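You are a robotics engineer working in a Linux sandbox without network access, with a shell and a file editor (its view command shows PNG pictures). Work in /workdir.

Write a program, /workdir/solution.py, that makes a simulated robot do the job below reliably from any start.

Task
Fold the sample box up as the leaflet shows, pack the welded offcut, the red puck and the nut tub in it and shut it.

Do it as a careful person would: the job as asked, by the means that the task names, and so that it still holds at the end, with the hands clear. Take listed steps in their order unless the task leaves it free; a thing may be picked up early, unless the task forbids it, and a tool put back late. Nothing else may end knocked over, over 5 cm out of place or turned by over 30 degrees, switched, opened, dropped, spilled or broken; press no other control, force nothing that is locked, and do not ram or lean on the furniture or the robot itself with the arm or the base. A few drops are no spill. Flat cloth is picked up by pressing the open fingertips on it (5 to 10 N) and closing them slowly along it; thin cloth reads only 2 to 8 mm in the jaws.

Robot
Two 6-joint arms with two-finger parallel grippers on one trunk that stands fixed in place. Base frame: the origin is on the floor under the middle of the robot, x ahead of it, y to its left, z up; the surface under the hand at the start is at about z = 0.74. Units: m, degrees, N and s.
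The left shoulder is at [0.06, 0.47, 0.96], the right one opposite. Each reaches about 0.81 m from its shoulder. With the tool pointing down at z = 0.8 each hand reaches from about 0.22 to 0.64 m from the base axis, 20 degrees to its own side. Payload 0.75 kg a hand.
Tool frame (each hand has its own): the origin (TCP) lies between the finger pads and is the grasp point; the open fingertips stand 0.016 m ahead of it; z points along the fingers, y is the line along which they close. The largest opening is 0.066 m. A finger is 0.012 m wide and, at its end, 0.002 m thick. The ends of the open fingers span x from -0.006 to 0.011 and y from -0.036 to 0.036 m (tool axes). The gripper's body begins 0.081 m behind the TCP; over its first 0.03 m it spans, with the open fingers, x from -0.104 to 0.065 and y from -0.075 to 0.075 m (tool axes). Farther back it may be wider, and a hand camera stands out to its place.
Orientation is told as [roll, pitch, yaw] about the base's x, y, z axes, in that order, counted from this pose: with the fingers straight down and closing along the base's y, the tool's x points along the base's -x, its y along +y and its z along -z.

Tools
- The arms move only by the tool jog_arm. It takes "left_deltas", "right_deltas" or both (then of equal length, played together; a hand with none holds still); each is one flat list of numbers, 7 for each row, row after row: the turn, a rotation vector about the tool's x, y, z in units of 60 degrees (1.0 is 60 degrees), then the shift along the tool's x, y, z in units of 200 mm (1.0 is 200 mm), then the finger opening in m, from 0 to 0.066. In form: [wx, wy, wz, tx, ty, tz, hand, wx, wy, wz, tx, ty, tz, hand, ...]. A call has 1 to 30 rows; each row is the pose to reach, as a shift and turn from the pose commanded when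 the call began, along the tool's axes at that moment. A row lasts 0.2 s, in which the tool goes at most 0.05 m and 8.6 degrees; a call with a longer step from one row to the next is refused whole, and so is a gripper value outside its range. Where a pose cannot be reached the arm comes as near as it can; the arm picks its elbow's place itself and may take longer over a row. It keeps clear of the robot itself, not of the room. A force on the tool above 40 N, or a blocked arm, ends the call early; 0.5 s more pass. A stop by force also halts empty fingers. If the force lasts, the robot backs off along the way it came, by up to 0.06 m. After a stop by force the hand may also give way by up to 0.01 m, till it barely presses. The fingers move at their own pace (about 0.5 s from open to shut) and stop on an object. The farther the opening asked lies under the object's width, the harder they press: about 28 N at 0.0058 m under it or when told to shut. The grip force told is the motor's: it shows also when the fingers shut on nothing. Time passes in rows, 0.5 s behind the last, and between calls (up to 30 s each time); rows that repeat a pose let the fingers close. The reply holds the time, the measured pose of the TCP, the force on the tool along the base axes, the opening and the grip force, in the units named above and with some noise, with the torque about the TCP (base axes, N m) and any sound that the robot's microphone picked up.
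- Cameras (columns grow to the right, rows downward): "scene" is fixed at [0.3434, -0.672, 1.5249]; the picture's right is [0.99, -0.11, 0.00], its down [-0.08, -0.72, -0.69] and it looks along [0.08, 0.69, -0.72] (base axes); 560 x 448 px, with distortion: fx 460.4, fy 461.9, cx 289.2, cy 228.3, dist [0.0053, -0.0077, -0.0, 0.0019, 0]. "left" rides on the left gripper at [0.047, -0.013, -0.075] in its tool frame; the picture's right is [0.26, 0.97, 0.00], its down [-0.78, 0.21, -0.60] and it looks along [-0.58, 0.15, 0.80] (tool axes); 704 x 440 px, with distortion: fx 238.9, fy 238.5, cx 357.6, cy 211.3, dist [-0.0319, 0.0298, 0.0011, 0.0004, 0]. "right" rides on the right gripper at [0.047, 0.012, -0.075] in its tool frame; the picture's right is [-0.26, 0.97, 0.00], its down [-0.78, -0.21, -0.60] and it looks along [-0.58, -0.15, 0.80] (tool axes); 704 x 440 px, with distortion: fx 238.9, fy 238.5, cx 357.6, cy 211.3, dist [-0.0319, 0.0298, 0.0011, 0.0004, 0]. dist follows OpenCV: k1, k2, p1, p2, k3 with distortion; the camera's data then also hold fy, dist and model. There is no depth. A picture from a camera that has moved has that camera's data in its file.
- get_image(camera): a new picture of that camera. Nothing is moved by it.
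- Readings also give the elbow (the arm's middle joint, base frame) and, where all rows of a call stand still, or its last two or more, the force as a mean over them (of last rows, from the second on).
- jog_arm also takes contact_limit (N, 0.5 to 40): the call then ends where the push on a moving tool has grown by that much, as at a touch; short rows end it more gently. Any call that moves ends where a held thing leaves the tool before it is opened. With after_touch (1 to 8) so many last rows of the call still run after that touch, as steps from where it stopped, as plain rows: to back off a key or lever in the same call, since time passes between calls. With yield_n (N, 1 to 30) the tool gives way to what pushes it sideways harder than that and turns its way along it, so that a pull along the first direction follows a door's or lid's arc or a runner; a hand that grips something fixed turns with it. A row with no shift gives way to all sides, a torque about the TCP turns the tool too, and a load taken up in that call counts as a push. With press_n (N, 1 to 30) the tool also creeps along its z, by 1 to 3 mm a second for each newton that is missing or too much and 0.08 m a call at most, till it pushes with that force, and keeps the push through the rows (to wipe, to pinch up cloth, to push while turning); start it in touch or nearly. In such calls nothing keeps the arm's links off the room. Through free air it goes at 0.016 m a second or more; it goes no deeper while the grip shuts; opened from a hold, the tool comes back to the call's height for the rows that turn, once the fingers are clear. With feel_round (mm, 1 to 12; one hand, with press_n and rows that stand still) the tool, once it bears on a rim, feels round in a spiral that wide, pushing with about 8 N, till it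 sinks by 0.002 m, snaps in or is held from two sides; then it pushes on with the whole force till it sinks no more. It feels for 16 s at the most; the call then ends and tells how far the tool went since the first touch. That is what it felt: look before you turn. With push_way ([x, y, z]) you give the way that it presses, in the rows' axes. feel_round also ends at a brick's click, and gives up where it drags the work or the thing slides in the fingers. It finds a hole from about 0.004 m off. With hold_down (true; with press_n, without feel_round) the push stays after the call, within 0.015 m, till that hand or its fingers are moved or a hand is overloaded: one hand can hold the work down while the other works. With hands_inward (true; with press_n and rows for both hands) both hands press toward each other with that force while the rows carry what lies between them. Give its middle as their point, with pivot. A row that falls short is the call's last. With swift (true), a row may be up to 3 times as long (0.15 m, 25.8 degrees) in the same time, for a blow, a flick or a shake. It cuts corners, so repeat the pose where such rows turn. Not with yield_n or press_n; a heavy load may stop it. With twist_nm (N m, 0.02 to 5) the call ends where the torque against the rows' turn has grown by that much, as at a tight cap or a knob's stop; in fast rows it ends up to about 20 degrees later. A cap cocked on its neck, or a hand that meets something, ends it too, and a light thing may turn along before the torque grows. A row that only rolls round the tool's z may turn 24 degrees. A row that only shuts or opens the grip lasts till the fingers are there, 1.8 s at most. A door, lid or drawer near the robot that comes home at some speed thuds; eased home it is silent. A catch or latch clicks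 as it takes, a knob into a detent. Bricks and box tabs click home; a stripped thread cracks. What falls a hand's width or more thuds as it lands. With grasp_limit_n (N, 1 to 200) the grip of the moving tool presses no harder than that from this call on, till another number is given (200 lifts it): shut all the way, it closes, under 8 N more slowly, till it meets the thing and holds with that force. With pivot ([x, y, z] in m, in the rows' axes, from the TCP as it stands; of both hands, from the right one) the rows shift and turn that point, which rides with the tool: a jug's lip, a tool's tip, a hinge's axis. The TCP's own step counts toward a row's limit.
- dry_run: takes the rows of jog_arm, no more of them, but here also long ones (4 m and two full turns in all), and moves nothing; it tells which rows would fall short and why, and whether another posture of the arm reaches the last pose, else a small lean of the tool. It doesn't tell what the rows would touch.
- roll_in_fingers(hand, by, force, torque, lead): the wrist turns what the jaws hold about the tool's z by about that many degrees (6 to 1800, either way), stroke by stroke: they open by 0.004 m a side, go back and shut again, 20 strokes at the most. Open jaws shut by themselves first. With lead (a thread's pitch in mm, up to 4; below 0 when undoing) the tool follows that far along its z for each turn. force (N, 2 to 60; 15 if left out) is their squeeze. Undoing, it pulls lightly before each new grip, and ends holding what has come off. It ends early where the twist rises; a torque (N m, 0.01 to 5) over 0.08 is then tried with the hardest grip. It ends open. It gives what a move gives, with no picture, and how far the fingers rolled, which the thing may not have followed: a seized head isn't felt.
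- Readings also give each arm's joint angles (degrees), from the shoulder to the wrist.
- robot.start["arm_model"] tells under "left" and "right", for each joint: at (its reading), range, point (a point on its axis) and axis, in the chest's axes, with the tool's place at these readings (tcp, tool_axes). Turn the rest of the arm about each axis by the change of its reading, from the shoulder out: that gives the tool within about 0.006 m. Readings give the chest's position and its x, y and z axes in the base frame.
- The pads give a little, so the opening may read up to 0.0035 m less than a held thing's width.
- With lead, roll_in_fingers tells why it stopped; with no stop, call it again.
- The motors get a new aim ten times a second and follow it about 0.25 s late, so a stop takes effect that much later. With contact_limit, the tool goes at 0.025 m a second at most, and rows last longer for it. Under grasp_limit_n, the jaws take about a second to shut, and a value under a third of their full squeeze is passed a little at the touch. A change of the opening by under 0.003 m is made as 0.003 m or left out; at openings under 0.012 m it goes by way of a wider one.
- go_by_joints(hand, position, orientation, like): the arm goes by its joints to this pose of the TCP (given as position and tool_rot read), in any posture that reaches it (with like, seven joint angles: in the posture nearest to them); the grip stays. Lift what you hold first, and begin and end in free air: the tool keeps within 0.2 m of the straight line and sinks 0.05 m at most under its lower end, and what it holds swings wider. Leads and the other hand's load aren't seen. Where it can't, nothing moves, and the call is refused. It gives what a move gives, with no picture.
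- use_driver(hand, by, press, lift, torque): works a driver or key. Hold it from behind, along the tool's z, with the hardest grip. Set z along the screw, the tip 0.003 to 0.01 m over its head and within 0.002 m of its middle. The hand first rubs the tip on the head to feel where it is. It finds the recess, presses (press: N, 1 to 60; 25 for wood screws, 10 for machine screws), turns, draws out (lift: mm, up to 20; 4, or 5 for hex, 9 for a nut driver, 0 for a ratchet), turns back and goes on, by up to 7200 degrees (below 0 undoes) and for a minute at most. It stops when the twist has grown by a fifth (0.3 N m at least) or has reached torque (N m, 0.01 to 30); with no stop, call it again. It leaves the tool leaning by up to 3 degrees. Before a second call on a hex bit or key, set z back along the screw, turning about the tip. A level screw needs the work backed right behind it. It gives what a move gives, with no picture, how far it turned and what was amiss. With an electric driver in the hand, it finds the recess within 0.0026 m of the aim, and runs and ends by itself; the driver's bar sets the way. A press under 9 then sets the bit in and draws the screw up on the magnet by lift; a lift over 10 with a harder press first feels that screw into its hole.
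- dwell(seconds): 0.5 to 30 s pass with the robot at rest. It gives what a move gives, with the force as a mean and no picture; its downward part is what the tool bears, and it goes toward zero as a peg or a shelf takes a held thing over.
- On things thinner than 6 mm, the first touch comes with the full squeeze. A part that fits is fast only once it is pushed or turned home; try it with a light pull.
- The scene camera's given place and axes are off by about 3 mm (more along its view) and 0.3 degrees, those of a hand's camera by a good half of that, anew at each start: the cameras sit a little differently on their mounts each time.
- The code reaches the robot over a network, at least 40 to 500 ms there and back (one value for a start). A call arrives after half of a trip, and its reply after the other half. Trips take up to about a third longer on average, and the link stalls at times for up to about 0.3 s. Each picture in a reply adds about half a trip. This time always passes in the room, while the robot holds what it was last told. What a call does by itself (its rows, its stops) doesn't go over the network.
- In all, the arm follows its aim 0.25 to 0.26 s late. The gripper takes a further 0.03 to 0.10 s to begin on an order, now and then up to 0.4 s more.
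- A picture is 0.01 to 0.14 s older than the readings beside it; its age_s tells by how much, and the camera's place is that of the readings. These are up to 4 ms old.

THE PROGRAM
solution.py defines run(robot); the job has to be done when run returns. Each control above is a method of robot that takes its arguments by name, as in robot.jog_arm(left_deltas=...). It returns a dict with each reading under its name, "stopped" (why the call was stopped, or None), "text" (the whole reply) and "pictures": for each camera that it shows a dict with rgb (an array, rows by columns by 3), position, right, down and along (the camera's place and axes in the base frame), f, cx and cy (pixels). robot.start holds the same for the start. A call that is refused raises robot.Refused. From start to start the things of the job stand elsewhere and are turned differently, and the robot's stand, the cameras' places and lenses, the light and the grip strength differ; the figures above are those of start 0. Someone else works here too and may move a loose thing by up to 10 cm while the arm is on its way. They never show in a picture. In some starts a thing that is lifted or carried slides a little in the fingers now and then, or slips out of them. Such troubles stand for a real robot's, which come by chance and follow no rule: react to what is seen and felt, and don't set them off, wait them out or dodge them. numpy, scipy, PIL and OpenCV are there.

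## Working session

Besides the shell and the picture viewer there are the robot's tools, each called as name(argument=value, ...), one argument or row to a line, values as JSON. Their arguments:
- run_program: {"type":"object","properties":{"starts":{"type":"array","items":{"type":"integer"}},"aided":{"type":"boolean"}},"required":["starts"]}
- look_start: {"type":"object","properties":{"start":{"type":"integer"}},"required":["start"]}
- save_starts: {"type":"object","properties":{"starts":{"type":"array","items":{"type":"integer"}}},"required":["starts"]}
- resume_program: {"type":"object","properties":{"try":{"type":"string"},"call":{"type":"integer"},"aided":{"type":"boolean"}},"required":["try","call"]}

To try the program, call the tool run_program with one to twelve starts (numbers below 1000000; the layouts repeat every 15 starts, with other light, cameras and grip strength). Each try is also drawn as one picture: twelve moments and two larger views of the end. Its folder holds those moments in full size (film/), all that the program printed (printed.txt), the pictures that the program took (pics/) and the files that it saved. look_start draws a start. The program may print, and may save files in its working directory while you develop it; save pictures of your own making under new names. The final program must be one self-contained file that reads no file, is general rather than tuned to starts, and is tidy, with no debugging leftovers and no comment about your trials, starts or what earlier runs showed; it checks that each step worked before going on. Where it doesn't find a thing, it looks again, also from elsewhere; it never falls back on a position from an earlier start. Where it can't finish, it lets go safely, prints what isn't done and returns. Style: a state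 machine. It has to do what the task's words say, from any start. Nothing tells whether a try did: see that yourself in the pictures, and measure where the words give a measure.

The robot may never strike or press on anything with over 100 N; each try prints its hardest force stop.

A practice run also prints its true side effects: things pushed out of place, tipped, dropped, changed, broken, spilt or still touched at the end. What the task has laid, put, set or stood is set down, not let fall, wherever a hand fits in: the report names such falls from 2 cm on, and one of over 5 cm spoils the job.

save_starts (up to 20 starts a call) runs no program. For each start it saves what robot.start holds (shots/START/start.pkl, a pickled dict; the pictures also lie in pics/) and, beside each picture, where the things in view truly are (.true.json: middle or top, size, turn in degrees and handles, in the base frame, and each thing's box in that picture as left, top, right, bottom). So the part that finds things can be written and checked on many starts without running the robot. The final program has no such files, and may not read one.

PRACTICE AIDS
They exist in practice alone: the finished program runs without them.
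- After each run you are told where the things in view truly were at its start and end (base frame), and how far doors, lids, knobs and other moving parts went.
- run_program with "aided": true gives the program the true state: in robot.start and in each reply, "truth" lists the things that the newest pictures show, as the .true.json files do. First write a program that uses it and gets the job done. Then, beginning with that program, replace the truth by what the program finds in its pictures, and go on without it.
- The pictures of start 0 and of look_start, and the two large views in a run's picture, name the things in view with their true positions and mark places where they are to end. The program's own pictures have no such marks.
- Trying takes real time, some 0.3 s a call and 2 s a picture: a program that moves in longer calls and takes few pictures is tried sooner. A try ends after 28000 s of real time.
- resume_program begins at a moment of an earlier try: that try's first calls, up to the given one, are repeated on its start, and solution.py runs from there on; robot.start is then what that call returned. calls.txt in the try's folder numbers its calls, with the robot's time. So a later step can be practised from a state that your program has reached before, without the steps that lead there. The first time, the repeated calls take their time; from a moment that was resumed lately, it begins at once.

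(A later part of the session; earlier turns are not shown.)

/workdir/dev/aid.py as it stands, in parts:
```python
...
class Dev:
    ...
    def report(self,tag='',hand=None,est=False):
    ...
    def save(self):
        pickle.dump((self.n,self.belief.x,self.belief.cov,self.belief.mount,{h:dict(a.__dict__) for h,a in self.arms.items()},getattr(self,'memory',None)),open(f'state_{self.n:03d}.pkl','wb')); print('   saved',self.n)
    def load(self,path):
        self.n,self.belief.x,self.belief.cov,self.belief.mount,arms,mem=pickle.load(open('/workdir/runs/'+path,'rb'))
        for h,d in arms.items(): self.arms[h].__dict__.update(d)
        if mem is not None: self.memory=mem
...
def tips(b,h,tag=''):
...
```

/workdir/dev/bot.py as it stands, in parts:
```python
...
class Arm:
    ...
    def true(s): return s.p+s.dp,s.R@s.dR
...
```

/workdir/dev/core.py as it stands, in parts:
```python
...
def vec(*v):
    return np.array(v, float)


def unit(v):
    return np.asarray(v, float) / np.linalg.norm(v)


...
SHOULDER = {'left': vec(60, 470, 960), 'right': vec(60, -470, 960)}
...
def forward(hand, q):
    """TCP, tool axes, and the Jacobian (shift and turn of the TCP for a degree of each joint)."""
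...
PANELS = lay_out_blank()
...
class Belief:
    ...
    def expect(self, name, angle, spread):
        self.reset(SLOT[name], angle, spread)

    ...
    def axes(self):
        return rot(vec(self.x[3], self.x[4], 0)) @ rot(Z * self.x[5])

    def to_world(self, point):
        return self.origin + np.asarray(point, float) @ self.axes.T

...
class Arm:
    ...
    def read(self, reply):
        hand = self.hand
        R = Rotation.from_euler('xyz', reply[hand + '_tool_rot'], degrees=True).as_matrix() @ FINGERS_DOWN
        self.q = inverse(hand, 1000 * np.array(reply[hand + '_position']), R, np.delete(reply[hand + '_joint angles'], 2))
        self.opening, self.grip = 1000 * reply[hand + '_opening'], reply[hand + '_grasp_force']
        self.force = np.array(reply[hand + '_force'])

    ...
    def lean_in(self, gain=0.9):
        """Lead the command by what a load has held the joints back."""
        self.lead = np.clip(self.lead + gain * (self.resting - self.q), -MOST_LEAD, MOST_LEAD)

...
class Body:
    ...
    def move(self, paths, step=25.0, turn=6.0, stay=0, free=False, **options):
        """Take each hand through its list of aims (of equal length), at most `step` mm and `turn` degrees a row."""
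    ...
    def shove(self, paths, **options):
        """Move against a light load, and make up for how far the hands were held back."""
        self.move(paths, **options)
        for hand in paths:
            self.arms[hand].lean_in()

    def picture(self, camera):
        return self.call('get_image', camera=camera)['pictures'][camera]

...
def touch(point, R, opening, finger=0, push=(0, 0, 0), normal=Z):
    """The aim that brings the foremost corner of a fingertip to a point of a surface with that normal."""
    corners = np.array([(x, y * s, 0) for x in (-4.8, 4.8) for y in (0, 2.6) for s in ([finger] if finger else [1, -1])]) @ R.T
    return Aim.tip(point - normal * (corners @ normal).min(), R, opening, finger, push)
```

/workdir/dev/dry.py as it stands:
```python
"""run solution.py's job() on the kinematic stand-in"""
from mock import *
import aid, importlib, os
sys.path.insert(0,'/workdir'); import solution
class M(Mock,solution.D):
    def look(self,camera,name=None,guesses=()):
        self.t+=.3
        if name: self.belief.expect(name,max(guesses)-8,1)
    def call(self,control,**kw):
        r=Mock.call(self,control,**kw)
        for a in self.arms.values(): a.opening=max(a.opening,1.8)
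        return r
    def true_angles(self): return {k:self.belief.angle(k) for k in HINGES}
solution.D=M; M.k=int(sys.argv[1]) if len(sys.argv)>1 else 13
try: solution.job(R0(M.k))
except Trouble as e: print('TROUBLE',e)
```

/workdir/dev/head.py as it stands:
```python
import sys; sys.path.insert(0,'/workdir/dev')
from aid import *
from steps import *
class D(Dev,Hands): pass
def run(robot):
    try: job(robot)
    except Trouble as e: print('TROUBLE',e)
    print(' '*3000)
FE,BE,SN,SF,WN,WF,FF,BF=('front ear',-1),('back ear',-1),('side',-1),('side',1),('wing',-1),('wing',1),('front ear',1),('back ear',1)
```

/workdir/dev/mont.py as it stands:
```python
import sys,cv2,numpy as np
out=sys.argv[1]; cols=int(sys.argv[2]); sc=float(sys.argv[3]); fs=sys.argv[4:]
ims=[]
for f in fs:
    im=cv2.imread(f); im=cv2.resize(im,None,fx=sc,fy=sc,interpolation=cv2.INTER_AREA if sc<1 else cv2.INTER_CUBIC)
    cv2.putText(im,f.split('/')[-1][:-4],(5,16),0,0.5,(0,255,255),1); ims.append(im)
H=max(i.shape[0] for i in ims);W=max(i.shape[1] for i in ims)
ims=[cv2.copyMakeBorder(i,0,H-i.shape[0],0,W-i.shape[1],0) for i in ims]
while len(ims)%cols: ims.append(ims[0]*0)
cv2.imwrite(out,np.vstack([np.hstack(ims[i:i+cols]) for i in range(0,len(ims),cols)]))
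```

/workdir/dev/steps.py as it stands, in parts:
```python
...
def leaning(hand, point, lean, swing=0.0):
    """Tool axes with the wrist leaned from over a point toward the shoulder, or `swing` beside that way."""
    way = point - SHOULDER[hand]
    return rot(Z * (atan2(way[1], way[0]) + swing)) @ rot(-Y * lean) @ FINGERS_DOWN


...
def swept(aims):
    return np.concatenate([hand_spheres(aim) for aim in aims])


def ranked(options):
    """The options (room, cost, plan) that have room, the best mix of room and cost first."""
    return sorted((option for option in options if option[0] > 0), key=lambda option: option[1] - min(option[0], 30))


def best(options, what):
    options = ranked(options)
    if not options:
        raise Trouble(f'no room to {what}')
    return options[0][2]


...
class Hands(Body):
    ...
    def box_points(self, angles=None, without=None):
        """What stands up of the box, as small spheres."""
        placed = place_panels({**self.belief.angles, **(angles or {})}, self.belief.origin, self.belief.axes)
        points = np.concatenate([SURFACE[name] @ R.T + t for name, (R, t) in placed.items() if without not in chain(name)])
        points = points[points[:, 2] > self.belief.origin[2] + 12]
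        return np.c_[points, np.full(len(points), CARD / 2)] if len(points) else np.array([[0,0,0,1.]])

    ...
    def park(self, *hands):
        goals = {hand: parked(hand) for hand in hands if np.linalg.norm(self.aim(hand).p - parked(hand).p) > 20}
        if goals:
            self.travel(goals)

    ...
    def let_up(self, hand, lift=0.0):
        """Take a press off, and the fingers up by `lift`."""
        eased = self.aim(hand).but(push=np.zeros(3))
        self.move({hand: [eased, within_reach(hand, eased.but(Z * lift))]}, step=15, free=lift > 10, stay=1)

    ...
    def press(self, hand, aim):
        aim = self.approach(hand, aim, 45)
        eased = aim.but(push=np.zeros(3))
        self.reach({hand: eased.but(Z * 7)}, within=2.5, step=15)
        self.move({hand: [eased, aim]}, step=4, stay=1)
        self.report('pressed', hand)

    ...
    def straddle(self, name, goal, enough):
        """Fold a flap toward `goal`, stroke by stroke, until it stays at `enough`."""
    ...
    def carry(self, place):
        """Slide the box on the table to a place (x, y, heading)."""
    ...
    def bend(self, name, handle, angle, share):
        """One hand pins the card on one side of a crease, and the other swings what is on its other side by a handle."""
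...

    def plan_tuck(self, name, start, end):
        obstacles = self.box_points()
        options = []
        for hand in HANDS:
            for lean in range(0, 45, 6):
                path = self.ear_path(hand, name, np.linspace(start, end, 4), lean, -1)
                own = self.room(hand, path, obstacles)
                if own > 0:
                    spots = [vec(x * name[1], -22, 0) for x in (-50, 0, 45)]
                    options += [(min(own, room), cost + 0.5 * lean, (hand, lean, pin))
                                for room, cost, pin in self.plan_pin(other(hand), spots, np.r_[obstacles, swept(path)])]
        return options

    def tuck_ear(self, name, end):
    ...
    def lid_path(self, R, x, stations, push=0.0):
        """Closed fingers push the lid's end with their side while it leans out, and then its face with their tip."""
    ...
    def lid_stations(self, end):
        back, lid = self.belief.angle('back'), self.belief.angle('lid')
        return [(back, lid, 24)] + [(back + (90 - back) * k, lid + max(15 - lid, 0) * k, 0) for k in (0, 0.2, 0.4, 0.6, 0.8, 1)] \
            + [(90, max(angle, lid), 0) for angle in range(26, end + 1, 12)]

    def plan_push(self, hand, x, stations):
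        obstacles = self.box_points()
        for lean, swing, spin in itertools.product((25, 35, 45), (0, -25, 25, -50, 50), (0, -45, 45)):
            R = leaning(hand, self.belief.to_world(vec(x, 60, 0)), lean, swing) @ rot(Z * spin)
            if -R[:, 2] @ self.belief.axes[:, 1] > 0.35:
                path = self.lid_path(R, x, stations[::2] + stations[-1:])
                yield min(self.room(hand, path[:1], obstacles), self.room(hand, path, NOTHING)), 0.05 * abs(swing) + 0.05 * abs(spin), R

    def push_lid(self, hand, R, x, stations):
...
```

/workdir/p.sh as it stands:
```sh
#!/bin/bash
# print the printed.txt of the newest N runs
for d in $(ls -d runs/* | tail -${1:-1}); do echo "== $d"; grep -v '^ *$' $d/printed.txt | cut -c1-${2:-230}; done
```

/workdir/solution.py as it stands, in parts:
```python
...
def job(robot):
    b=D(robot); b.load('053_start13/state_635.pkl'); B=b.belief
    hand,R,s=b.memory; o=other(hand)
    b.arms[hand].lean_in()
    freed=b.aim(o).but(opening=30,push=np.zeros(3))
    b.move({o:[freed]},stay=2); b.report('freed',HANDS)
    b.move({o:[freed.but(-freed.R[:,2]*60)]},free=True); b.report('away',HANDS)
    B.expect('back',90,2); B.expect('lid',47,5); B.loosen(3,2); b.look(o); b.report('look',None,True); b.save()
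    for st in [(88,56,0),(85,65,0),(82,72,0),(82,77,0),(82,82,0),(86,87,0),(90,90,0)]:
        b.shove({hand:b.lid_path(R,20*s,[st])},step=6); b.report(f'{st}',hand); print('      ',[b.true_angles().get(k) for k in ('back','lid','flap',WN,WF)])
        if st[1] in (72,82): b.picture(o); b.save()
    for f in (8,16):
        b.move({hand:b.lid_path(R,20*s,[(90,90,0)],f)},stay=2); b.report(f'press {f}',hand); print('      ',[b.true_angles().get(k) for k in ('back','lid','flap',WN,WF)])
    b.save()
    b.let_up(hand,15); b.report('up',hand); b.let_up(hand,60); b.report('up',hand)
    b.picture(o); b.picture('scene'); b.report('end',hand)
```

```bash
cd /workdir
cat dev/head.py > solution.py; cat >> solution.py <<'E'
def job(robot):
    b=D(robot); b.load('053_start13/state_613.pkl'); B=b.belief
    hand,o='left','right'
    def show(): print('      ',[b.true_angles().get(k) for k in ('back','lid','flap',WN,WF)])
    stations=b.lid_stations(62)
    opts=[]
    for room,cost,R in ranked(b.plan_push(hand,0,stations+[(90,90,0)]))[:5]:
        need=np.r_[swept(b.lid_path(R,0,stations[-2:]+[(90,82,0)])),b.box_points({'back':90,'lid':50},'front')]
        for x,lean,swing,spin in itertools.product((0,-25,25),(42,52),(0,-25,25,-50,50),(0,-45,45,-90,90)):
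            pt=B.to_world(vec(x,-56,40)); Q=leaning(o,pt,lean,swing)@rot(Z*spin)
            if Q[:,2]@B.axes[:,1]>0.6:
                a=touch(pt,Q,0); r=b.room(o,[a],need)
                opts.append((min(room,r),cost+0.05*abs(spin)+0.2*abs(x)-min(room,30)-min(r,30),(R,Q,x,room,r)))
    R,Q,x,r1,r2=best(opts,'x'); print(R[:,2]@B.axes*10,Q[:,2]@B.axes*10,Q[:,1]@B.axes*10,x,r1,r2)
    b.park(hand); b.press(o,touch(B.to_world(vec(x,-56,40)),Q,0,push=-Z*17)); tips(b,o)
    b.push_lid(hand,R,0,b.lid_stations(62)); b.arms[hand].lean_in()
    b.shove({hand:b.lid_path(R,0,[(90,62,0)])}); b.report('62',HANDS); b.memory=(R,Q,x); b.save()
    def guide(y,z): return touch(B.to_world(vec(x,y,z)),Q,0,normal=-B.axes[:,1])
    b.let_up(o); b.shove({o:[guide(-58,49)]},step=6); b.report('off',HANDS)
    b.shove({hand:b.lid_path(R,0,[(90,69,0)])},step=6); b.report('69',HANDS); show()
    b.shove({o:[guide(-46,49)]},step=4); b.report('guide',HANDS); show(); b.picture(o)
    for st in [(88,75,0),(88,81,0)]:
        b.shove({hand:b.lid_path(R,0,[st])},step=5); b.report(f'{st}',HANDS); show()
    b.move({o:[guide(-75,60)]},free=True); b.picture(o); b.save()
    b.shove({hand:b.lid_path(R,0,[(90,88,0)])},step=5); b.report('88',hand); show()
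    for f in (8,16):
        b.move({hand:b.lid_path(R,0,[(90,90,0)],f)},stay=2); b.report(f'press {f}',hand); show()
    b.save()
    b.let_up(hand,15); b.report('up',hand); b.let_up(hand,60); b.report('up',hand)
    b.picture(o); b.picture('scene'); b.report('end',hand)
E
cd dev; time python3 dry.py | grep -v float64
```

```text
[ 2.1 -5.3 -8.2] [-1.7  6.5 -7.4] [-8.2  3.2  4.7] 0 28.471966357023888 47.23660414389752
[617]  [  0.7 -56.3  39.6] [ -0.7 -55.7  41.7] o=1.8/0.0 g=0.1 F [ 5.4  9.  -9.6] front=89 top=82 inner=97 back=38 lid=3 flap=94 S+=90 FE+=90 BE+=94 W+=95 S-=88 FE-=90 BE-=94 W-=94 [] 0
  t 34 n 630
  t 43 n 637
  t 47 n 640
real	0m0.784s
user	0m0.918s
sys	0m0.053s
```

resume_program(
  try="053_start13",
  call=613,
  aided=true,
)

```text
start 13: the program ran to its end; ended at 1149 s after 36 calls; force stops 0; side effects: labbox lid is still touched; picture: runs/055_start13/film.png
truly, at the start (base frame, m): sample box middle [0.418, -0.005, 0.741], turned -11.0 degrees; welded offcut middle [0.452, -0.307, 0.751], turned 140.0 degrees; sample box inside top [0.418, -0.003, 0.743], turned -11.0 degrees; red puck middle [0.405, -0.23, 0.75], turned -86.0 degrees; nut tub middle [0.454, 0.294, 0.753], turned -41.0 degrees; sample box left back ear middle [0.333, 0.091, 0.741], turned to 0.0 degrees (shut 90.0, open 0.0); sample box left lid wing middle [0.357, 0.163, 0.741], turned to 0.0 degrees (shut 90.0, open 0.0); sample box left side middle [0.317, 0.015, 0.741], turned to 0.0 degrees (shut 90.0, open 0.0); sample box back wall middle [0.433, 0.071, 0.741], turned to -0.0 degrees (shut 90.0, open 0.0); sample box inner wall middle [0.394, -0.124, 0.741], turned to 0.0 degrees (shut 90.0, open 0.0); sample box lid middle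 [0.447, 0.142, 0.741], turned to -0.0 degrees (shut 90.0, open 0.0); sample box wall top middle [0.398, -0.103, 0.741], turned to -0.0 degrees (shut 90.0, open 0.0); sample box front wall middle [0.402, -0.081, 0.741], turned to -0.0 degrees (shut 90.0, open 0.0); sample box lid flap middle [0.461, 0.209, 0.741], turned to 0.0 degrees (shut 90.0, open 0.0); sample box left front ear middle [0.302, -0.062, 0.741], turned to 0.0 degrees (shut 90.0, open 0.0); sample box right front ear middle [0.503, -0.102, 0.741], turned to -0.0 degrees (shut 90.0, open 0.0)
truly, at the end (base frame, m): sample box middle [0.402, -0.066, 0.741], turned -10.0 degrees; sample box inside top [0.402, -0.065, 0.743], turned -10.0 degrees; nut tub middle [0.454, 0.294, 0.753], turned -41.0 degrees; sample box lid flap middle [0.4, -0.073, 0.847], turned to 94.9 degrees (shut 90.0, open 0.0); sample box wall top middle [0.392, -0.122, 0.779], turned to 81.1 degrees (shut 90.0, open 0.0); sample box inner wall middle [0.393, -0.118, 0.761], turned to 97.7 degrees (shut 90.0, open 0.0); sample box front wall middle [0.392, -0.125, 0.76], turned to 89.2 degrees (shut 90.0, open 0.0); sample box lid middle [0.408, -0.028, 0.817], turned to 63.9 degrees (shut 90.0, open 0.0); sample box right lid wing middle [0.483, -0.053, 0.81], turned to 95.2 degrees (shut 90.0, open 0.0); sample box right side middle [0.485, -0.08, 0.76], turned to 89.5 degrees (shut 90.0, open 0.0); sample box left lid wing middle [0.328, -0.027, 0.81], turned to 89.8 degrees (shut 90.0, open 0.0); sample box left side middle [0.319, -0.052, 0.76], turned to 89.7 degrees (shut 90.0, open 0.0); sample box back wall middle [0.413, -0.001, 0.759], turned to 66.8 degrees (shut 90.0, open 0.0); sample box left back ear middle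 [0.349, -0.001, 0.76], turned to 90.0 degrees (shut 90.0, open 0.0); box leaflet middle [0.778, 0.092, 0.873], turned -89.0 degrees
truly, parts that move: sample box left back ear turns from 90 (shut) to 0 (open) degrees: 0 at the start, 0 to 93.1 on the way, 90 at the end; sample box left lid wing turns from 90 (shut) to 0 (open) degrees: 0 at the start, 0 to 89.8 on the way, 89.8 at the end; sample box left side turns from 90 (shut) to 0 (open) degrees: 0 at the start, 0 to 89.7 on the way, 89.7 at the end; sample box back wall turns from 90 (shut) to 0 (open) degrees: -0 at the start, -0 to 90.9 on the way, 66.8 at the end; sample box inner wall turns from 90 (shut) to 0 (open) degrees: 0 at the start, 0 to 97.9 on the way, 97.7 at the end; sample box lid turns from 90 (shut) to 0 (open) degrees: -0 at the start, -0 to 93.6 on the way, 63.9 at the end; sample box wall top turns from 90 (shut) to 0 (open) degrees: -0 at the start, -0 to 81.1 on the way, 81.1 at the end; sample box front wall turns from 90 (shut) to 0 (open) degrees: -0 at the start, -0 to 89.9 on the way, 89.2 at the end
```

```bash
cd /workdir; ./p.sh 1 200
```

```text
== runs/055_start13
[ 2.1 -5.3 -8.2] [-1.7  6.5 -7.4] [-8.2  3.2  4.7] 0 28.471966357023888 47.23660414389752
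[619] pressed: front=90 top=81 inner=98 back=40 S+=88 BE+=93 W+=95 S-=90 FE-=90 BE-=93 W-=90 box[410 -26 741  -7] |r e[1 2 0] o0.0 F[ 0  0 15]
[619]  [  1.2 -54.4  40. ] [  1.2 -54.4  41.3] o=0.0/0.0 g=25.2 F [ 0.1 -0.2 14.9] front=90 top=81 inner=98 back=40 S+=88 BE+=93 W+=95 S-=90 FE-=90 BE-=93 W-=90 [410, -26, 741] -7.0
[623] lid: flap=96 |l e[2 2 2] o0.0 F[-10   6   4] |r e[1 1 0] o0.0 F[ 0 -2 14]
[624] lid: back=51 |l e[2 2 3] o0.0 F[ 0  1 -8] |r e[1 1 0] o0.0 F[-1  0 14]
[625] lid: back=63 lid=3 |l e[2 0 4] o0.0 F[-4  3 -4] |r e[1 1 0] o0.0 F[ 0 -1 14]
[626] lid: back=74 |l e[3 1 1] o0.0 F[-10   8   1] |r e[1 1 0] o0.0 F[ 0 -1 14]
[627] lid: back=84 lid=6 |l e[2 2 1] o0.0 F[-10   8   0] |r e[1 1 0] o0.0 F[ 0 -1 14]
[628] lid: back=91 lid=12 |l e[3 2 2] o0.0 F[-10  10   1] |r e[1 1 0] o0.0 F[-1 -1 14]
[629] lid: lid=22 |l e[3 3 2] o0.0 F[-11  11   2] |r e[1 1 0] o0.0 F[ 1 -1 15]
[630] lid: lid=34 |l e[4 2 2] o0.0 F[-11  11   2] |r e[1 1 0] o0.0 F[ 0 -3 15]
[631] lid: lid=47 |l e[4 1 1] o0.0 F[-10  12   3] |r e[1 1 0] o0.0 F[ 0 -1 14]
[632] lid: lid=59 |l e[4 1 2] o0.0 F[-11  12   4] |r e[1 1 0] o0.0 F[ 0 -2 14]
[633] 62: |l e[ 5 -2  3] o0.0 F[ 4 -2  3] |r e[1 1 0] o0.0 F[ 0 -2 15]
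   saved 633
[635] off: |l e[ 5 -2  3] o0.0 F[ 2 -1  4] |r e[0 2 1] o0.0 F[ 9  9 -9]
[636] 69: lid=66 |l e[ 0 -2  3] o0.0 F[-10  11   3] |r e[0 2 2] o0.0 F[ 9  9 -9]
       [90.8, 65.6, 96.4, 89.8, 95.2]
[637] guide: flap=105 |l e[ 0 -2  3] o0.0 F[-11  11   3] |r e[ 3 -2 -1] o0.0 F[ -8 -10   4]
       [90.8, 65.7, 104.9, 89.8, 95.2]
[639] (88, 75, 0): lid=70 flap=111 |l e[ 0 -3  3] o0.0 F[-10  11   3] |r e[ 2 -2 -3] o0.0 F[-6 -8  3]
       [90.7, 70.3, 110.6, 89.8, 95.2]
[640] (88, 81, 0): lid=78 |l e[-1  0  0] o0.0 F[-8  9  6] |r e[ 2 -2 -3] o0.0 F[-7 -8  3]
       [90.5, 78.4, 110.5, 89.8, 95.2]
   saved 642
[643] 88: lid=88 flap=96 |l e[0 0 0] o0.0 F[-8  9  6]
       [90.8, 87.5, 96.3, 89.8, 95.2]
[644] press 8: lid=93 box[406 -24 741  -8] |l e[-4  2 -5] o0.0 F[-3  4  7]
       [90.7, 93.0, 96.2, 89.8, 95.2]
[645] press 16: |l e[-4  2 -5] o0.0 F[ 9 -6 10]
       [90.0, 93.6, 95.6, 89.8, 95.2]
   saved 645
[646] up: back=87 lid=81 BE+=90 |l e[ 2 -2  5] o0.0 F[ 0  0 -7]
[647] up: back=67 lid=64 BE-=90 box[402 -66 741 -10] |l e[-1  1 -2] o0.0 F[ 1 -1 -9]
[649] end: |l e[-1  1 -2] o0.0 F[ 1 -1 -9]
```

```bash
cd /workdir; ls v | head -50; ls runs/055_start13 runs/055_start13/pics; tail -12 runs/055_start13/calls.txt | cut -c1-200
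```

```text
L00.png
L01.png
L02.png
L03.png
L04.png
L05.png
L06.png
L07.png
L08.png
L09.png
L10.png
L11.png
L12.png
L13.png
L14.png
a.png
all_a.png
all_b.png
avg0.png
blank10.png
layouts.png
leaf10.png
m.png
runs/055_start13:
calls.txt
film
film.png
log.pkl
look_616.jpg
look_616.pkl
look_621.jpg
look_621.pkl
pics
printed.txt
solution.py
state_633.pkl
state_642.pkl
state_645.pkl

runs/055_start13/pics:
690_right.json
690_right.png
693_right.json
693_right.png
698_left.json
698_left.png
716_right.json
716_right.png
720_right.json
720_right.png
726_right.json
726_right.png
727_scene.json
727_scene.png
638 1137.8 s get_image
639 1138.8 s jog_arm
640 1139.8 s jog_arm
641 1140.8 s jog_arm
642 1140.8 s get_image
643 1142.2 s jog_arm
644 1143.5 s jog_arm
645 1144.9 s jog_arm
646 1146.7 s jog_arm
647 1148.5 s jog_arm
648 1148.5 s get_image
649 1148.7 s get_image
```

View /workdir/runs/055_start13/film.png

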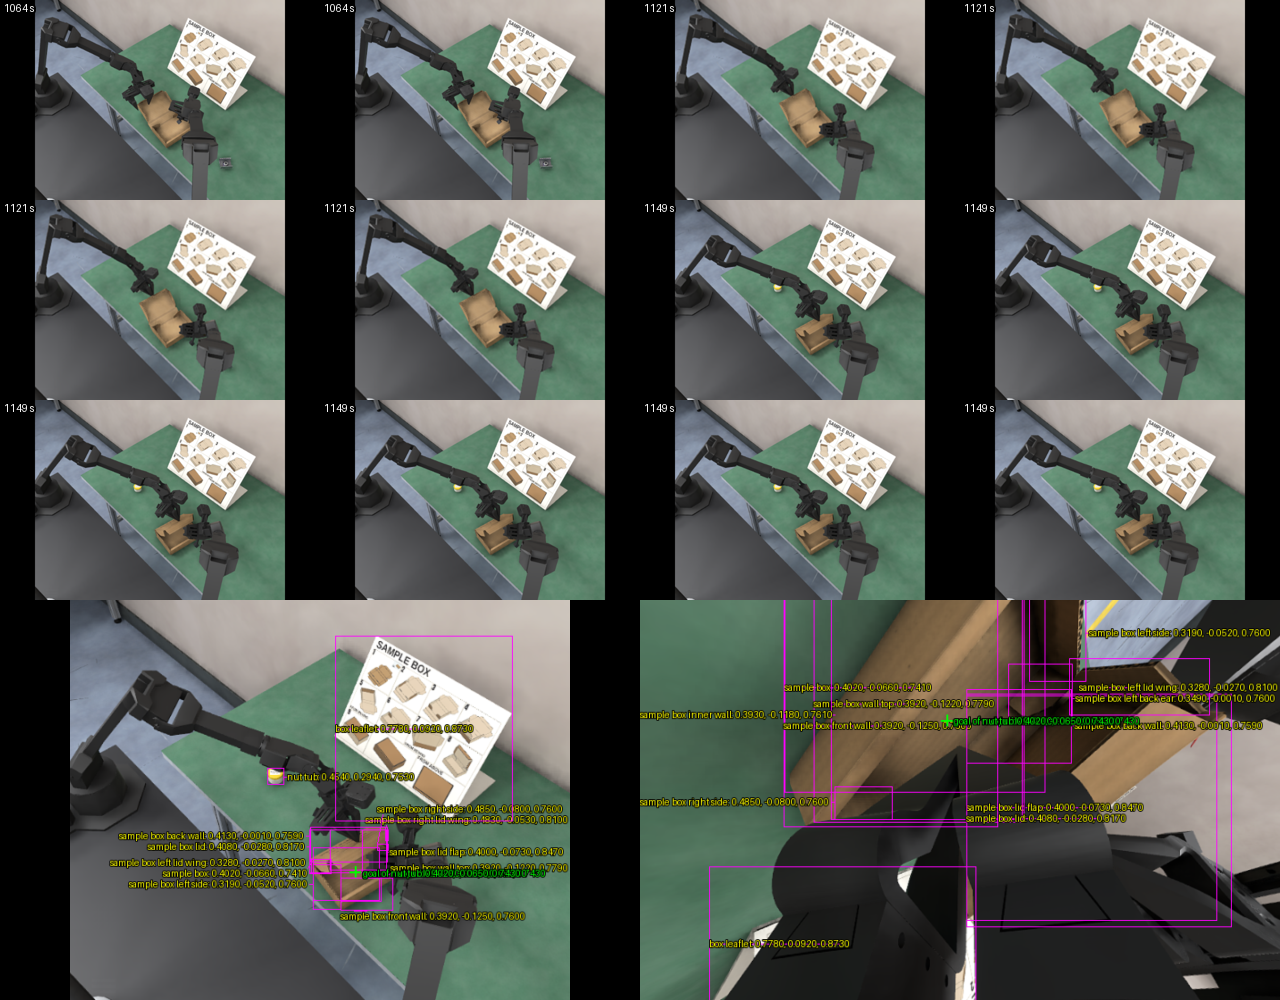

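View /workdir/v/leaf10.png

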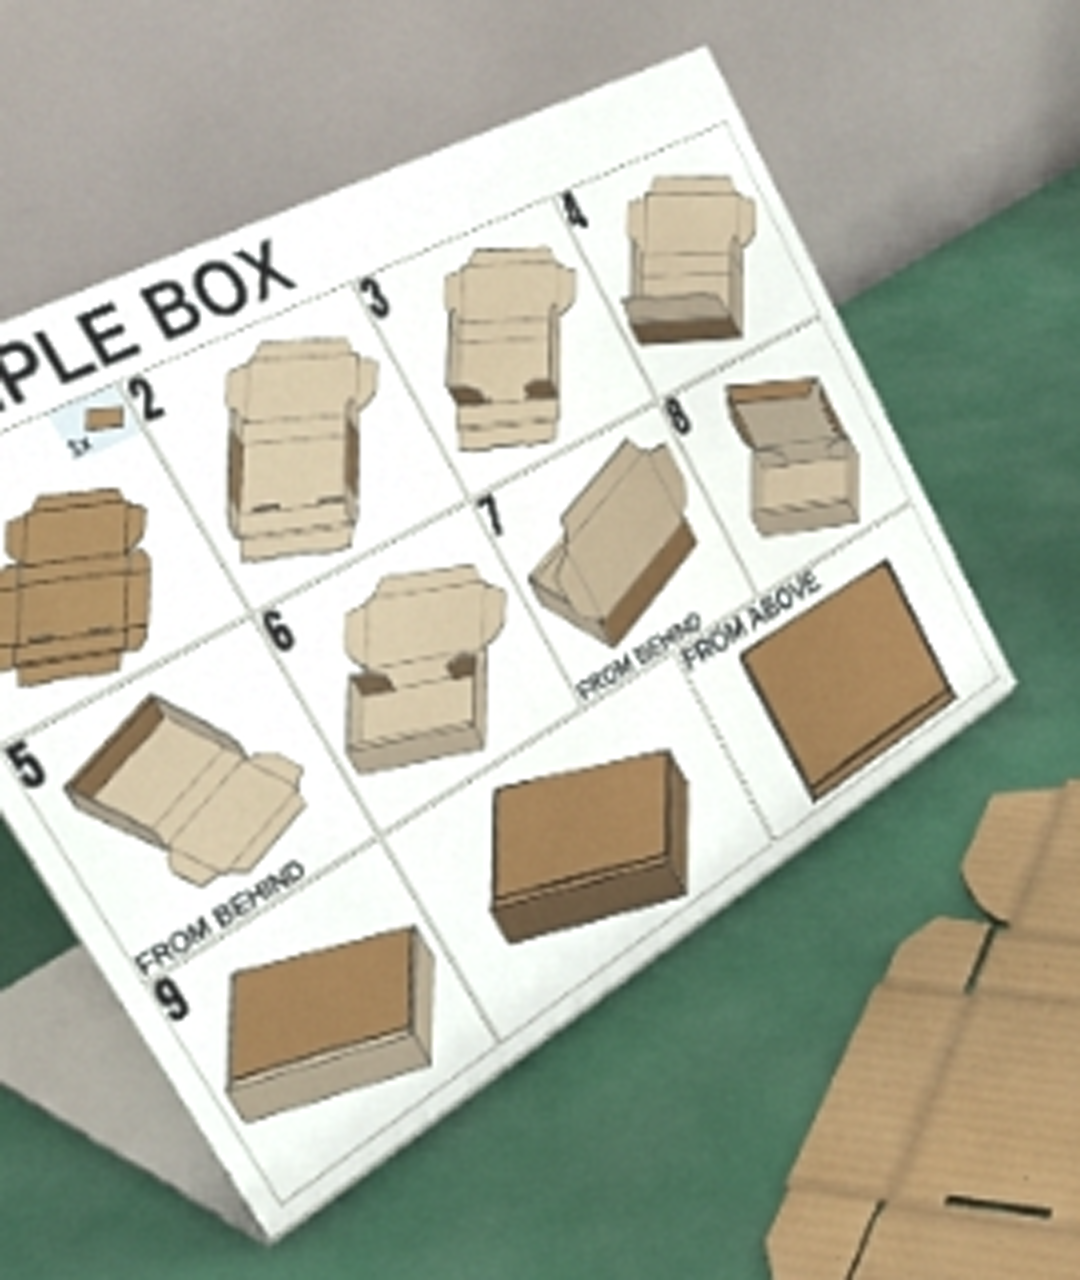

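```bash
cd /workdir; python3 - <<'E'
import json,glob
for f in sorted(glob.glob('shots/13/pics/*scene*.true.json')):
    d=json.load(open(f))
    for t in (d if isinstance(d,list) else d['things']): 
        if any(k in t['name'] for k in ('lid','leaf','inside')) or t['name']=='sample box': print(t)
E
cd dev; python3 mont.py ../v/m.png 2 1 ../runs/055_start13/pics/716_right.png ../runs/055_start13/pics/720_right.png
```

```text
{'name': 'sample box', 'centre': [0.418, -0.005, 0.741], 'size': [0.168, 0.118, 0.003], 'yaw': -11.0, 'tilt': 0, 'foot_top_z': [0.74, 0.743], 'box': [259, 248, 354, 322]}
{'name': 'sample box inside', 'top': [0.418, -0.003, 0.743], 'size': [0.141, 0.081], 'yaw': -11.0}
{'name': 'sample box left lid wing', 'centre': [0.357, 0.163, 0.741], 'handles': [[0.351, 0.172, 0.741]], 'moves': 'turns', 'axis': [0.2, 0.98, 0.0], 'pivot': [0.37, 0.158, 0.741], 'now': 0.0, 'shut_open': [90.0, 0.0], 'box': [221, 237, 250, 268]}
{'name': 'sample box lid', 'centre': [0.447, 0.142, 0.741], 'moves': 'turns', 'axis': [0.98, -0.2, 0.0], 'pivot': [0.437, 0.089, 0.741], 'now': -0.0, 'shut_open': [90.0, 0.0], 'box': [229, 208, 312, 268]}
{'name': 'sample box lid flap', 'centre': [0.461, 0.209, 0.741], 'handles': [[0.462, 0.216, 0.741]], 'moves': 'turns', 'axis': [0.98, -0.2, 0.0], 'pivot': [0.458, 0.195, 0.741], 'now': 0.0, 'shut_open': [90.0, 0.0], 'box': [230, 203, 286, 235]}
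```

```bash
cd /workdir
cd dev; cat > lg2.py <<'E'
import sys,pickle
from core import *
np.set_printoptions(precision=2,suppress=True,linewidth=200)
run,h,a,b=sys.argv[1],sys.argv[2],int(sys.argv[3]),int(sys.argv[4])
f=open(f'/workdir/runs/{run}/log.pkl','rb')
while True:
    try: n,c,d,A=pickle.load(f)
    except EOFError: break
    if a<=n<=b and c=='jog_arm':
        q,sent,way,push,F,T,o,g,rest=d[h]
        p=forward(h,q)[0]; r=p-SHOULDER[h]; r[2]=0; t=np.cross(Z,unit(r))
        print(n,'r',round(np.linalg.norm(r)),'Ft %.2f Fr %.1f Fz %.1f'%(F@t,F@unit(r),F[2]),'q-sent',q-sent,'way0 %.0f'%way[0],[A.get(k) for k in ('back','lid','flap')])
E
python3 lg2.py 055_start13 left 620 647; python3 lg2.py 053_start13 left 600 610;  python3 lg2.py 055_start13 right 634 642; ls ../runs/049_start13/state*
```

```text
620 r 479 Ft 0.54 Fr 2.1 Fz 5.3 q-sent [-0.01  0.57 -0.43 -0.05  0.58 -0.22] way0 1 [None, 0.6, 96.4]
622 r 478 Ft 1.03 Fr 2.1 Fz 4.6 q-sent [ 0.08  0.17 -0.06 -0.68 -0.01  0.3 ] way0 1 [39.6, 0.6, 96.4]
623 r 492 Ft -0.30 Fr -11.9 Fz 3.9 q-sent [-0.43 -0.    0.93  0.36  0.43  0.1 ] way0 1 [39.8, 0.6, 96.4]
624 r 505 Ft 0.79 Fr -0.2 Fz -7.6 q-sent [-0.46  1.55  0.88  0.47 -0.02 -0.06] way0 1 [51.4, 1.6, 96.4]
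625 r 521 Ft -0.19 Fr -4.7 Fz -3.7 q-sent [-0.23  1.03  0.86  0.19 -0.25  0.14] way0 1 [63.1, 3.1, 96.4]
626 r 539 Ft -0.82 Fr -12.8 Fz 0.6 q-sent [-0.39  0.39  0.43  0.17  0.3   0.14] way0 1 [73.8, 4.7, 96.4]
627 r 552 Ft -0.74 Fr -12.6 Fz -0.4 q-sent [-0.49  0.32  0.58  0.4   0.4  -0.24] way0 1 [83.6, 5.9, 96.4]
628 r 572 Ft -0.17 Fr -14.5 Fz 1.0 q-sent [-0.57  0.23  0.53  0.25  0.49 -0.08] way0 1 [90.8, 11.5, 96.4]
629 r 584 Ft -0.40 Fr -15.1 Fz 1.5 q-sent [-0.66  0.16  0.65  0.48  0.6  -0.27] way0 1 [90.9, 21.5, 96.4]
630 r 598 Ft -0.71 Fr -15.4 Fz 2.2 q-sent [-0.44  0.31  0.37 -0.26  0.83  0.71] way0 1 [90.9, 34.2, 96.4]
631 r 610 Ft 0.49 Fr -15.2 Fz 3.0 q-sent [-0.46  0.5   0.15 -0.08  1.09  0.38] way0 1 [90.9, 47.2, 96.4]
632 r 618 Ft -0.79 Fr -16.1 Fz 3.8 q-sent [-0.44  0.41  0.14 -0.22  1.15  0.63] way0 1 [90.9, 59.2, 96.4]
633 r 621 Ft 2.19 Fr 4.1 Fz 2.9 q-sent [-0.64  0.61 -0.46  0.16  0.72  0.3 ] way0 1 [90.8, 59.5, 96.4]
634 r 621 Ft 1.42 Fr 1.5 Fz 3.3 q-sent [-0.62  0.66 -0.48  0.21  0.73  0.34] way0 1 [90.8, 59.7, 96.4]
635 r 621 Ft 0.58 Fr 2.0 Fz 3.7 q-sent [-0.62  0.65 -0.43  0.24  0.68  0.31] way0 1 [90.8, 59.8, 96.4]
636 r 622 Ft -0.37 Fr -14.7 Fz 2.9 q-sent [-0.49  0.26  0.43  0.15  0.17  0.25] way0 1 [90.8, 65.6, 96.4]
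637 r 623 Ft -1.29 Fr -15.0 Fz 3.4 q-sent [-0.45  0.35  0.29  0.08  0.2   0.35] way0 1 [90.8, 65.7, 104.9]
639 r 623 Ft -0.82 Fr -14.6 Fz 3.4 q-sent [-0.32  0.27 -0.05 -0.16  0.49  0.62] way0 1 [90.7, 70.3, 110.6]
640 r 623 Ft -0.17 Fr -12.0 Fz 6.3 q-sent [-0.3   0.21  0.28 -0.13  0.79  0.31] way0 1 [90.5, 78.4, 110.5]
641 r 623 Ft -0.42 Fr -11.1 Fz 5.9 q-sent [-0.32  0.31  0.14 -0.01  0.9   0.2 ] way0 1 [90.8, 78.3, 96.8]
643 r 626 Ft -0.56 Fr -12.0 Fz 5.7 q-sent [-0.27  0.03  0.63 -0.05  0.43  0.6 ] way0 1 [90.8, 87.5, 96.3]
644 r 622 Ft 0.25 Fr -5.5 Fz 6.7 q-sent [-0.24 -0.18 -0.49  0.53 -0.06  0.  ] way0 1 [90.7, 93.0, 96.2]
645 r 622 Ft 2.99 Fr 10.4 Fz 9.6 q-sent [-0.2  -0.75 -0.82  0.65 -0.88  0.18] way0 1 [90.0, 93.6, 95.6]
646 r 629 Ft 0.42 Fr -0.1 Fz -7.2 q-sent [-0.12  2.15  0.35 -0.    0.34  0.6 ] way0 1 [87.2, 80.7, 94.9]
647 r 625 Ft 0.06 Fr 1.0 Fz -8.5 q-sent [-0.18  2.43  1.16  0.63 -0.1  -0.9 ] way0 1 [66.8, 63.9, 94.9]
600 r 451 Ft 0.58 Fr 1.4 Fz 6.1 q-sent [ 0.06  0.38 -0.52 -0.62  0.29  0.34] way0 1 [21.8, 0.1, 96.4]
602 r 448 Ft 0.38 Fr -0.2 Fz 5.4 q-sent [ 0.04  0.21  0.04 -0.53  0.37  0.61] way0 0 [21.8, 0.1, 96.4]
603 r 464 Ft -0.02 Fr -11.4 Fz 5.3 q-sent [-0.48  0.2   0.65  0.26  0.22 -0.15] way0 1 [21.5, 0.1, 96.4]
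604 r 475 Ft 0.35 Fr 0.1 Fz -8.5 q-sent [-0.74  1.74  0.69  1.27 -0.11 -1.21] way0 1 [34.4, 3.8, 96.4]
605 r 491 Ft 0.34 Fr 0.5 Fz -8.6 q-sent [-0.89  1.77  0.88  1.38 -0.2  -1.49] way0 1 [47.0, 7.4, 96.4]
606 r 512 Ft -0.99 Fr -13.2 Fz 1.5 q-sent [-0.84  0.13  0.77  0.55 -0.15 -0.74] way0 1 [60.7, 10.4, 96.4]
607 r 531 Ft -0.16 Fr -13.1 Fz 0.3 q-sent [-0.81  0.09  0.9   0.68 -0.17 -0.79] way0 1 [75.7, 10.4, 96.4]
608 r 557 Ft -0.17 Fr -14.4 Fz 0.3 q-sent [-0.78  0.11  0.84  0.54 -0.18 -0.64] way0 1 [90.8, 10.9, 96.4]
609 r 463 Ft -0.23 Fr 0.8 Fz -8.1 q-sent [-0.16  1.45  0.94  0.78 -0.47 -0.61] way0 -1 [40.5, 0.9, 96.4]
610 r 464 Ft -0.05 Fr 1.8 Fz -6.9 q-sent [ 0.05  1.64  0.8   0.2  -0.01 -0.26] way0 -1 [39.6, 0.6, 96.4]
634 r 518 Ft 1.09 Fr -0.4 Fz -7.2 q-sent [ 0.06  1.84  0.46 -0.1   0.14  0.11] way0 -1 [90.8, 59.7, 96.4]
635 r 511 Ft -2.31 Fr 12.7 Fz -8.8 q-sent [ 0.28  1.87 -0.24  0.51 -0.37 -0.23] way0 -1 [90.8, 59.8, 96.4]
636 r 511 Ft -1.67 Fr 12.5 Fz -8.9 q-sent [ 0.28  1.84 -0.24  0.36 -0.33 -0.05] way0 -1 [90.8, 65.6, 96.4]
637 r 519 Ft 0.64 Fr -12.2 Fz 4.1 q-sent [-0.34  0.33  0.65  0.08  0.26 -0.19] way0 1 [90.8, 65.7, 104.9]
639 r 519 Ft 1.00 Fr -9.9 Fz 3.4 q-sent [-0.29  0.56  0.66  0.2   0.14 -0.33] way0 1 [90.7, 70.3, 110.6]
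640 r 519 Ft 1.11 Fr -10.5 Fz 3.4 q-sent [-0.29  0.6   0.55  0.11  0.23 -0.3 ] way0 1 [90.5, 78.4, 110.5]
641 r 498 Ft -2.16 Fr 13.2 Fz -7.9 q-sent [-0.06  2.17 -0.61  0.41  0.13 -0.45] way0 -1 [90.8, 78.3, 96.8]
../runs/049_start13/state_355.pkl
../runs/049_start13/state_371.pkl
../runs/049_start13/state_380.pkl
../runs/049_start13/state_399.pkl
../runs/049_start13/state_408.pkl
../runs/049_start13/state_425.pkl
../runs/049_start13/state_443.pkl
../runs/049_start13/state_461.pkl
```

```bash
cd /workdir; grep -v '^ *$' runs/049_start13/printed.txt | cut -c1-130 | tail -42
```

```text
[366] pinned: |l e[ 1  2 -1] o66.0 F[ 0  2 14]
[368] stroke to 155: W-=91 |l e[-1  1 -1] o35.6 F[ 1 -2 16]
[370] rest: W-=77 box[418  16 742  10] |l e[0 2 0] o65.8 F[ 2 -2 -8]
   saved 371
[376] pinched: |l e[-1 -1  3] o1.8 F[-6 14  4]
[380] carried: box[401  10 742 -15] |l e[ 1 -1  6] o58.1 F[ 1  0 -9]
   saved 380
   ear ('back ear', 1) right [84.  -0.   8.4] [-0.   5.  -8.7] lean 30
[387] pinched: FE+=89 |r e[-1  0 -2] o1.9 F[7 9 1]
[391] beside ear: |l e[1 0 1] o0.0 F[ 2 -1  4]
[392] pushed: BE+=24 |l e[6 3 7] o0.0 F[16 -6 -6]
[393] pushed: BE+=94 |l e[3 2 4] o0.0 F[-10   7   4]
[394] pushed: BE+=152 |l e[-6 -4 -7] o0.0 F[-12   9   4]
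[399] ear: BE+=77 box[395  10 741 -15]
   saved 399
[404] pinched: BE-=46 |l e[ 1  0 -1] o1.9 F[ 4 -3  4]
[408] carried: BE-=54(69) box[409 -43 742  26] |l e[ 1 -2  5] o58.1 F[ 1 -2 -8]
   saved 408
   straddle left [ 79.5 160.    0. ] 0 1
[412] pinned: BE-=54(70) |l e[ 1  0 -1] o65.4 F[-2  6 14]
[414] stroke to 79: W+=67 |l e[6 0 0] o42.8 F[ 2  2 13]
[416] rest: W+=34(39) BE-=54(70) |l e[ 1 -2  1] o66.0 F[-5 13  3]
[420] pinned: W+=34(39) BE-=54(70) |l e[-1  0 -1] o66.0 F[ 3 -7 13]
[422] stroke to 155: W+=90 |l e[2 2 0] o32.9 F[-2  7 13]
[424] rest: W+=76 BE-=54(70) |l e[ 0 -3  3] o66.0 F[ 0 -2 -8]
   saved 425
   bend flap right [-84.8 -35.    6.5] [ 2.1  0.  -9.8] pin [ 40. 211.   3.] [  0.   0. -10.] 30.64116169227659
[430] pinched: box[405 -44 755  26] |r e[-1 -1 -1] o1.9 F[-11  -6   5]
[434] pressed: box[405 -43 742  26] |l e[ 1 -1  0] o0.0 F[-1  6 16]
[435] swung: back=-5 flap=18 box[401 -36 800  26] |r e[-1 -1 -2] o3.5 F[  2   1 -11] |l e[ 1 -1 -1] o0.0 F[ 0  3 16]
[436] swung: flap=36 box[390 -13 853  26] |r e[ 0 -5 -4] o3.4 F[-14 -13  -1] |l e[ 1 -1 -1] o0.0 F[ 0  3 15]
[437] swung: back=-9 lid=-3 flap=49 box[380  10 884  26] |r e[ 1 -7 -3] o3.2 F[-17 -19  -2] |l e[ 1 -1 -1] o0.0 F[ 0  3 15]
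[443] bent: back=1 lid=-1 flap=10 BE-=54(70) box[406 -44 741  26]
   saved 443
   straddle left [  0. 204.   0.] 0 -1
[448] pinned: BE-=54(70) |l e[-1  0 -1] o66.0 F[-1  4 14]
[450] stroke to 79: flap=78 |l e[0 1 0] o45.7 F[-4 23 26]
[452] rest: flap=38(16) BE-=54(70) |l e[ 0 -1  0] o66.0 F[  3 -13  -7]
[456] pinned: flap=38(16) BE-=54(70) |l e[-1  1  0] o65.9 F[ 0  2 15]
[458] stroke to 155: flap=164 |l e[ 0  1 -1] o12.5 F[ 0 -2 22]
[460] rest: flap=86 BE-=54(70) box[410 -51 742  26] |l e[-1  1  0] o65.6 F[  2 -13  -7]
   saved 461
```

```bash
cd /workdir
sed -i 's/return \[(back, lid, 24)\]/return [(back, lid, 30)]/' dev/steps.py
cat dev/head.py > solution.py; cat >> solution.py <<'E'
def job(robot):
    b=D(robot); b.load('049_start13/state_443.pkl'); B=b.belief
    B.expect(BE,54,2); B.expect('flap',10,3)
    b.straddle('flap',79,10); B.expect('flap',38,3); b.straddle('flap',105,10); b.save()
    b.straddle(WF,176,86); b.save()
    b.carry(vec(410,0,0)); b.save()
    b.straddle(WN,176,86); b.save()
    b.tuck_ear(BE,180); b.save()
    b.tuck_ear(BF,180); b.save()
    b.carry(vec(410,-25,-8)); b.save()
    b.bend('back',WN,60,1); b.save()
E
cd dev; time python3 dry.py | grep -v float64
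```

```text
   straddle left [  0. 204.   0.] 0 -1
   straddle left [  0. 204.   0.] 0 -1
  t 42 n 458
   straddle left [ 79.5 160.    0. ] 0 1
  t 63 n 465
  t 81 n 472
   straddle left [-79.5 160.    0. ] -10 1
  t 105 n 480
TROUBLE no room to turn the back ear
real	0m1.442s
user	0m1.500s
sys	0m0.072s
```

```bash
cd /workdir; python3 - <<'E'
s=open('dev/steps.py').read()
s=s.replace("""    def plan_tuck(self, name, start, end):
        obstacles = self.box_points()""","""    def plan_tuck(self, name, start, end):
        obstacles, others = self.box_points(), self.box_points(without=PANELS[name].parent)""")
s=s.replace("""                own = self.room(hand, path, obstacles)
                if own > 0:""","""                own = self.room(hand, path, others)
                if own > 0:""")
open('dev/steps.py','w').write(s)
E
cd dev; time python3 dry.py | grep -v float64
```

```text
   straddle left [  0. 204.   0.] 0 -1
   straddle left [  0. 204.   0.] 0 -1
  t 42 n 458
   straddle left [ 79.5 160.    0. ] 0 1
  t 63 n 465
  t 81 n 472
   straddle left [-79.5 160.    0. ] -10 1
  t 105 n 480
   tuck ('back ear', -1) left 24 [ 50.  -22.    4.1] [ 1.4  1.6 -9.8]
  t 134 n 492
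   tuck ('back ear', 1) left 18 [-50.  -22.    4.1] [ 1.8  1.1 -9.8]
  t 160 n 504
  t 177 n 511
   bend back left [-79.5 160.    9.1] [-0.  -6.4 -7.7] pin [40.   2.   5.5] [ 0.8  5.2 -8.5] 27.17189100158322
  t 211 n 525
real	0m3.045s
user	0m3.157s
sys	0m0.065s
```

resume_program(
  try="049_start13",
  call=443,
  aided=true,
)

```text
start 13: the program ran to its end; ended at 976 s after 110 calls; force stops 0; side effects: none; picture: runs/056_start13/film.png
truly, at the start (base frame, m): sample box middle [0.418, -0.005, 0.741], turned -11.0 degrees; welded offcut middle [0.452, -0.307, 0.751], turned 140.0 degrees; sample box inside top [0.418, -0.003, 0.743], turned -11.0 degrees; red puck middle [0.405, -0.23, 0.75], turned -86.0 degrees; nut tub middle [0.454, 0.294, 0.753], turned -41.0 degrees; sample box left back ear middle [0.333, 0.091, 0.741], turned to 0.0 degrees (shut 90.0, open 0.0); sample box left lid wing middle [0.357, 0.163, 0.741], turned to 0.0 degrees (shut 90.0, open 0.0); sample box left side middle [0.317, 0.015, 0.741], turned to 0.0 degrees (shut 90.0, open 0.0); sample box back wall middle [0.433, 0.071, 0.741], turned to -0.0 degrees (shut 90.0, open 0.0); sample box inner wall middle [0.394, -0.124, 0.741], turned to 0.0 degrees (shut 90.0, open 0.0); sample box lid middle [0.447, 0.142, 0.741], turned to -0.0 degrees (shut 90.0, open 0.0); sample box wall top middle [0.398, -0.103, 0.741], turned to -0.0 degrees (shut 90.0, open 0.0); sample box front wall middle [0.402, -0.081, 0.741], turned to -0.0 degrees (shut 90.0, open 0.0); sample box lid flap middle [0.461, 0.209, 0.741], turned to 0.0 degrees (shut 90.0, open 0.0); sample box left front ear middle [0.302, -0.062, 0.741], turned to 0.0 degrees (shut 90.0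, open 0.0); sample box right front ear middle [0.503, -0.102, 0.741], turned to -0.0 degrees (shut 90.0, open 0.0)
truly, at the end (base frame, m): sample box middle [0.409, -0.023, 0.741], turned -6.0 degrees; welded offcut middle [0.452, -0.307, 0.751], turned 140.0 degrees; sample box inside top [0.409, -0.021, 0.743], turned -6.0 degrees; red puck middle [0.405, -0.23, 0.75], turned -86.0 degrees; sample box right side middle [0.493, -0.032, 0.76], turned to 87.9 degrees (shut 90.0, open 0.0); sample box left lid wing middle [0.345, 0.126, 0.789], turned to 89.8 degrees (shut 90.0, open 0.0); sample box right back ear middle [0.478, 0.025, 0.761], turned to 93.4 degrees (shut 90.0, open 0.0); sample box wall top middle [0.403, -0.079, 0.779], turned to 80.8 degrees (shut 90.0, open 0.0); sample box inner wall middle [0.404, -0.075, 0.761], turned to 97.9 degrees (shut 90.0, open 0.0); sample box front wall middle [0.403, -0.082, 0.76], turned to 89.2 degrees (shut 90.0, open 0.0); sample box lid flap middle [0.43, 0.172, 0.81], turned to 58.9 degrees (shut 90.0, open 0.0); sample box back wall middle [0.417, 0.053, 0.748], turned to 21.4 degrees (shut 90.0, open 0.0); sample box lid middle [0.424, 0.12, 0.775], turned to 0.7 degrees (shut 90.0, open 0.0); sample box left back ear middle [0.352, 0.038, 0.76], turned to 93.4 degrees (shut 90.0, open 0.0); sample box left front ear middle [0.342, -0.072, 0.76], turned to 89.4 degrees (shut 90.0, open 0.0); sample box left side middle [0.325, -0.014, 0.76], turned to 88.4 degrees (shut 90.0, open 0.0)
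truly, parts that move: sample box left back ear turns from 90 (shut) to 0 (open) degrees: 0 at the start, -14.1 to 172 on the way, 93.4 at the end; sample box left lid wing turns from 90 (shut) to 0 (open) degrees: 0 at the start, 0 to 172 on the way, 89.8 at the end; sample box left side turns from 90 (shut) to 0 (open) degrees: 0 at the start, -0.5 to 141.3 on the way, 88.4 at the end; sample box back wall turns from 90 (shut) to 0 (open) degrees: -0 at the start, -9.1 to 53.4 on the way, 21.4 at the end; sample box inner wall turns from 90 (shut) to 0 (open) degrees: 0 at the start, 0 to 110.2 on the way, 97.9 at the end; sample box lid turns from 90 (shut) to 0 (open) degrees: -0 at the start, -3.4 to 6.4 on the way, 0.7 at the end; sample box wall top turns from 90 (shut) to 0 (open) degrees: -0 at the start, -0 to 91.1 on the way, 80.8 at the end; sample box front wall turns from 90 (shut) to 0 (open) degrees: -0 at the start, -0 to 91.9 on the way, 89.2 at the end
```

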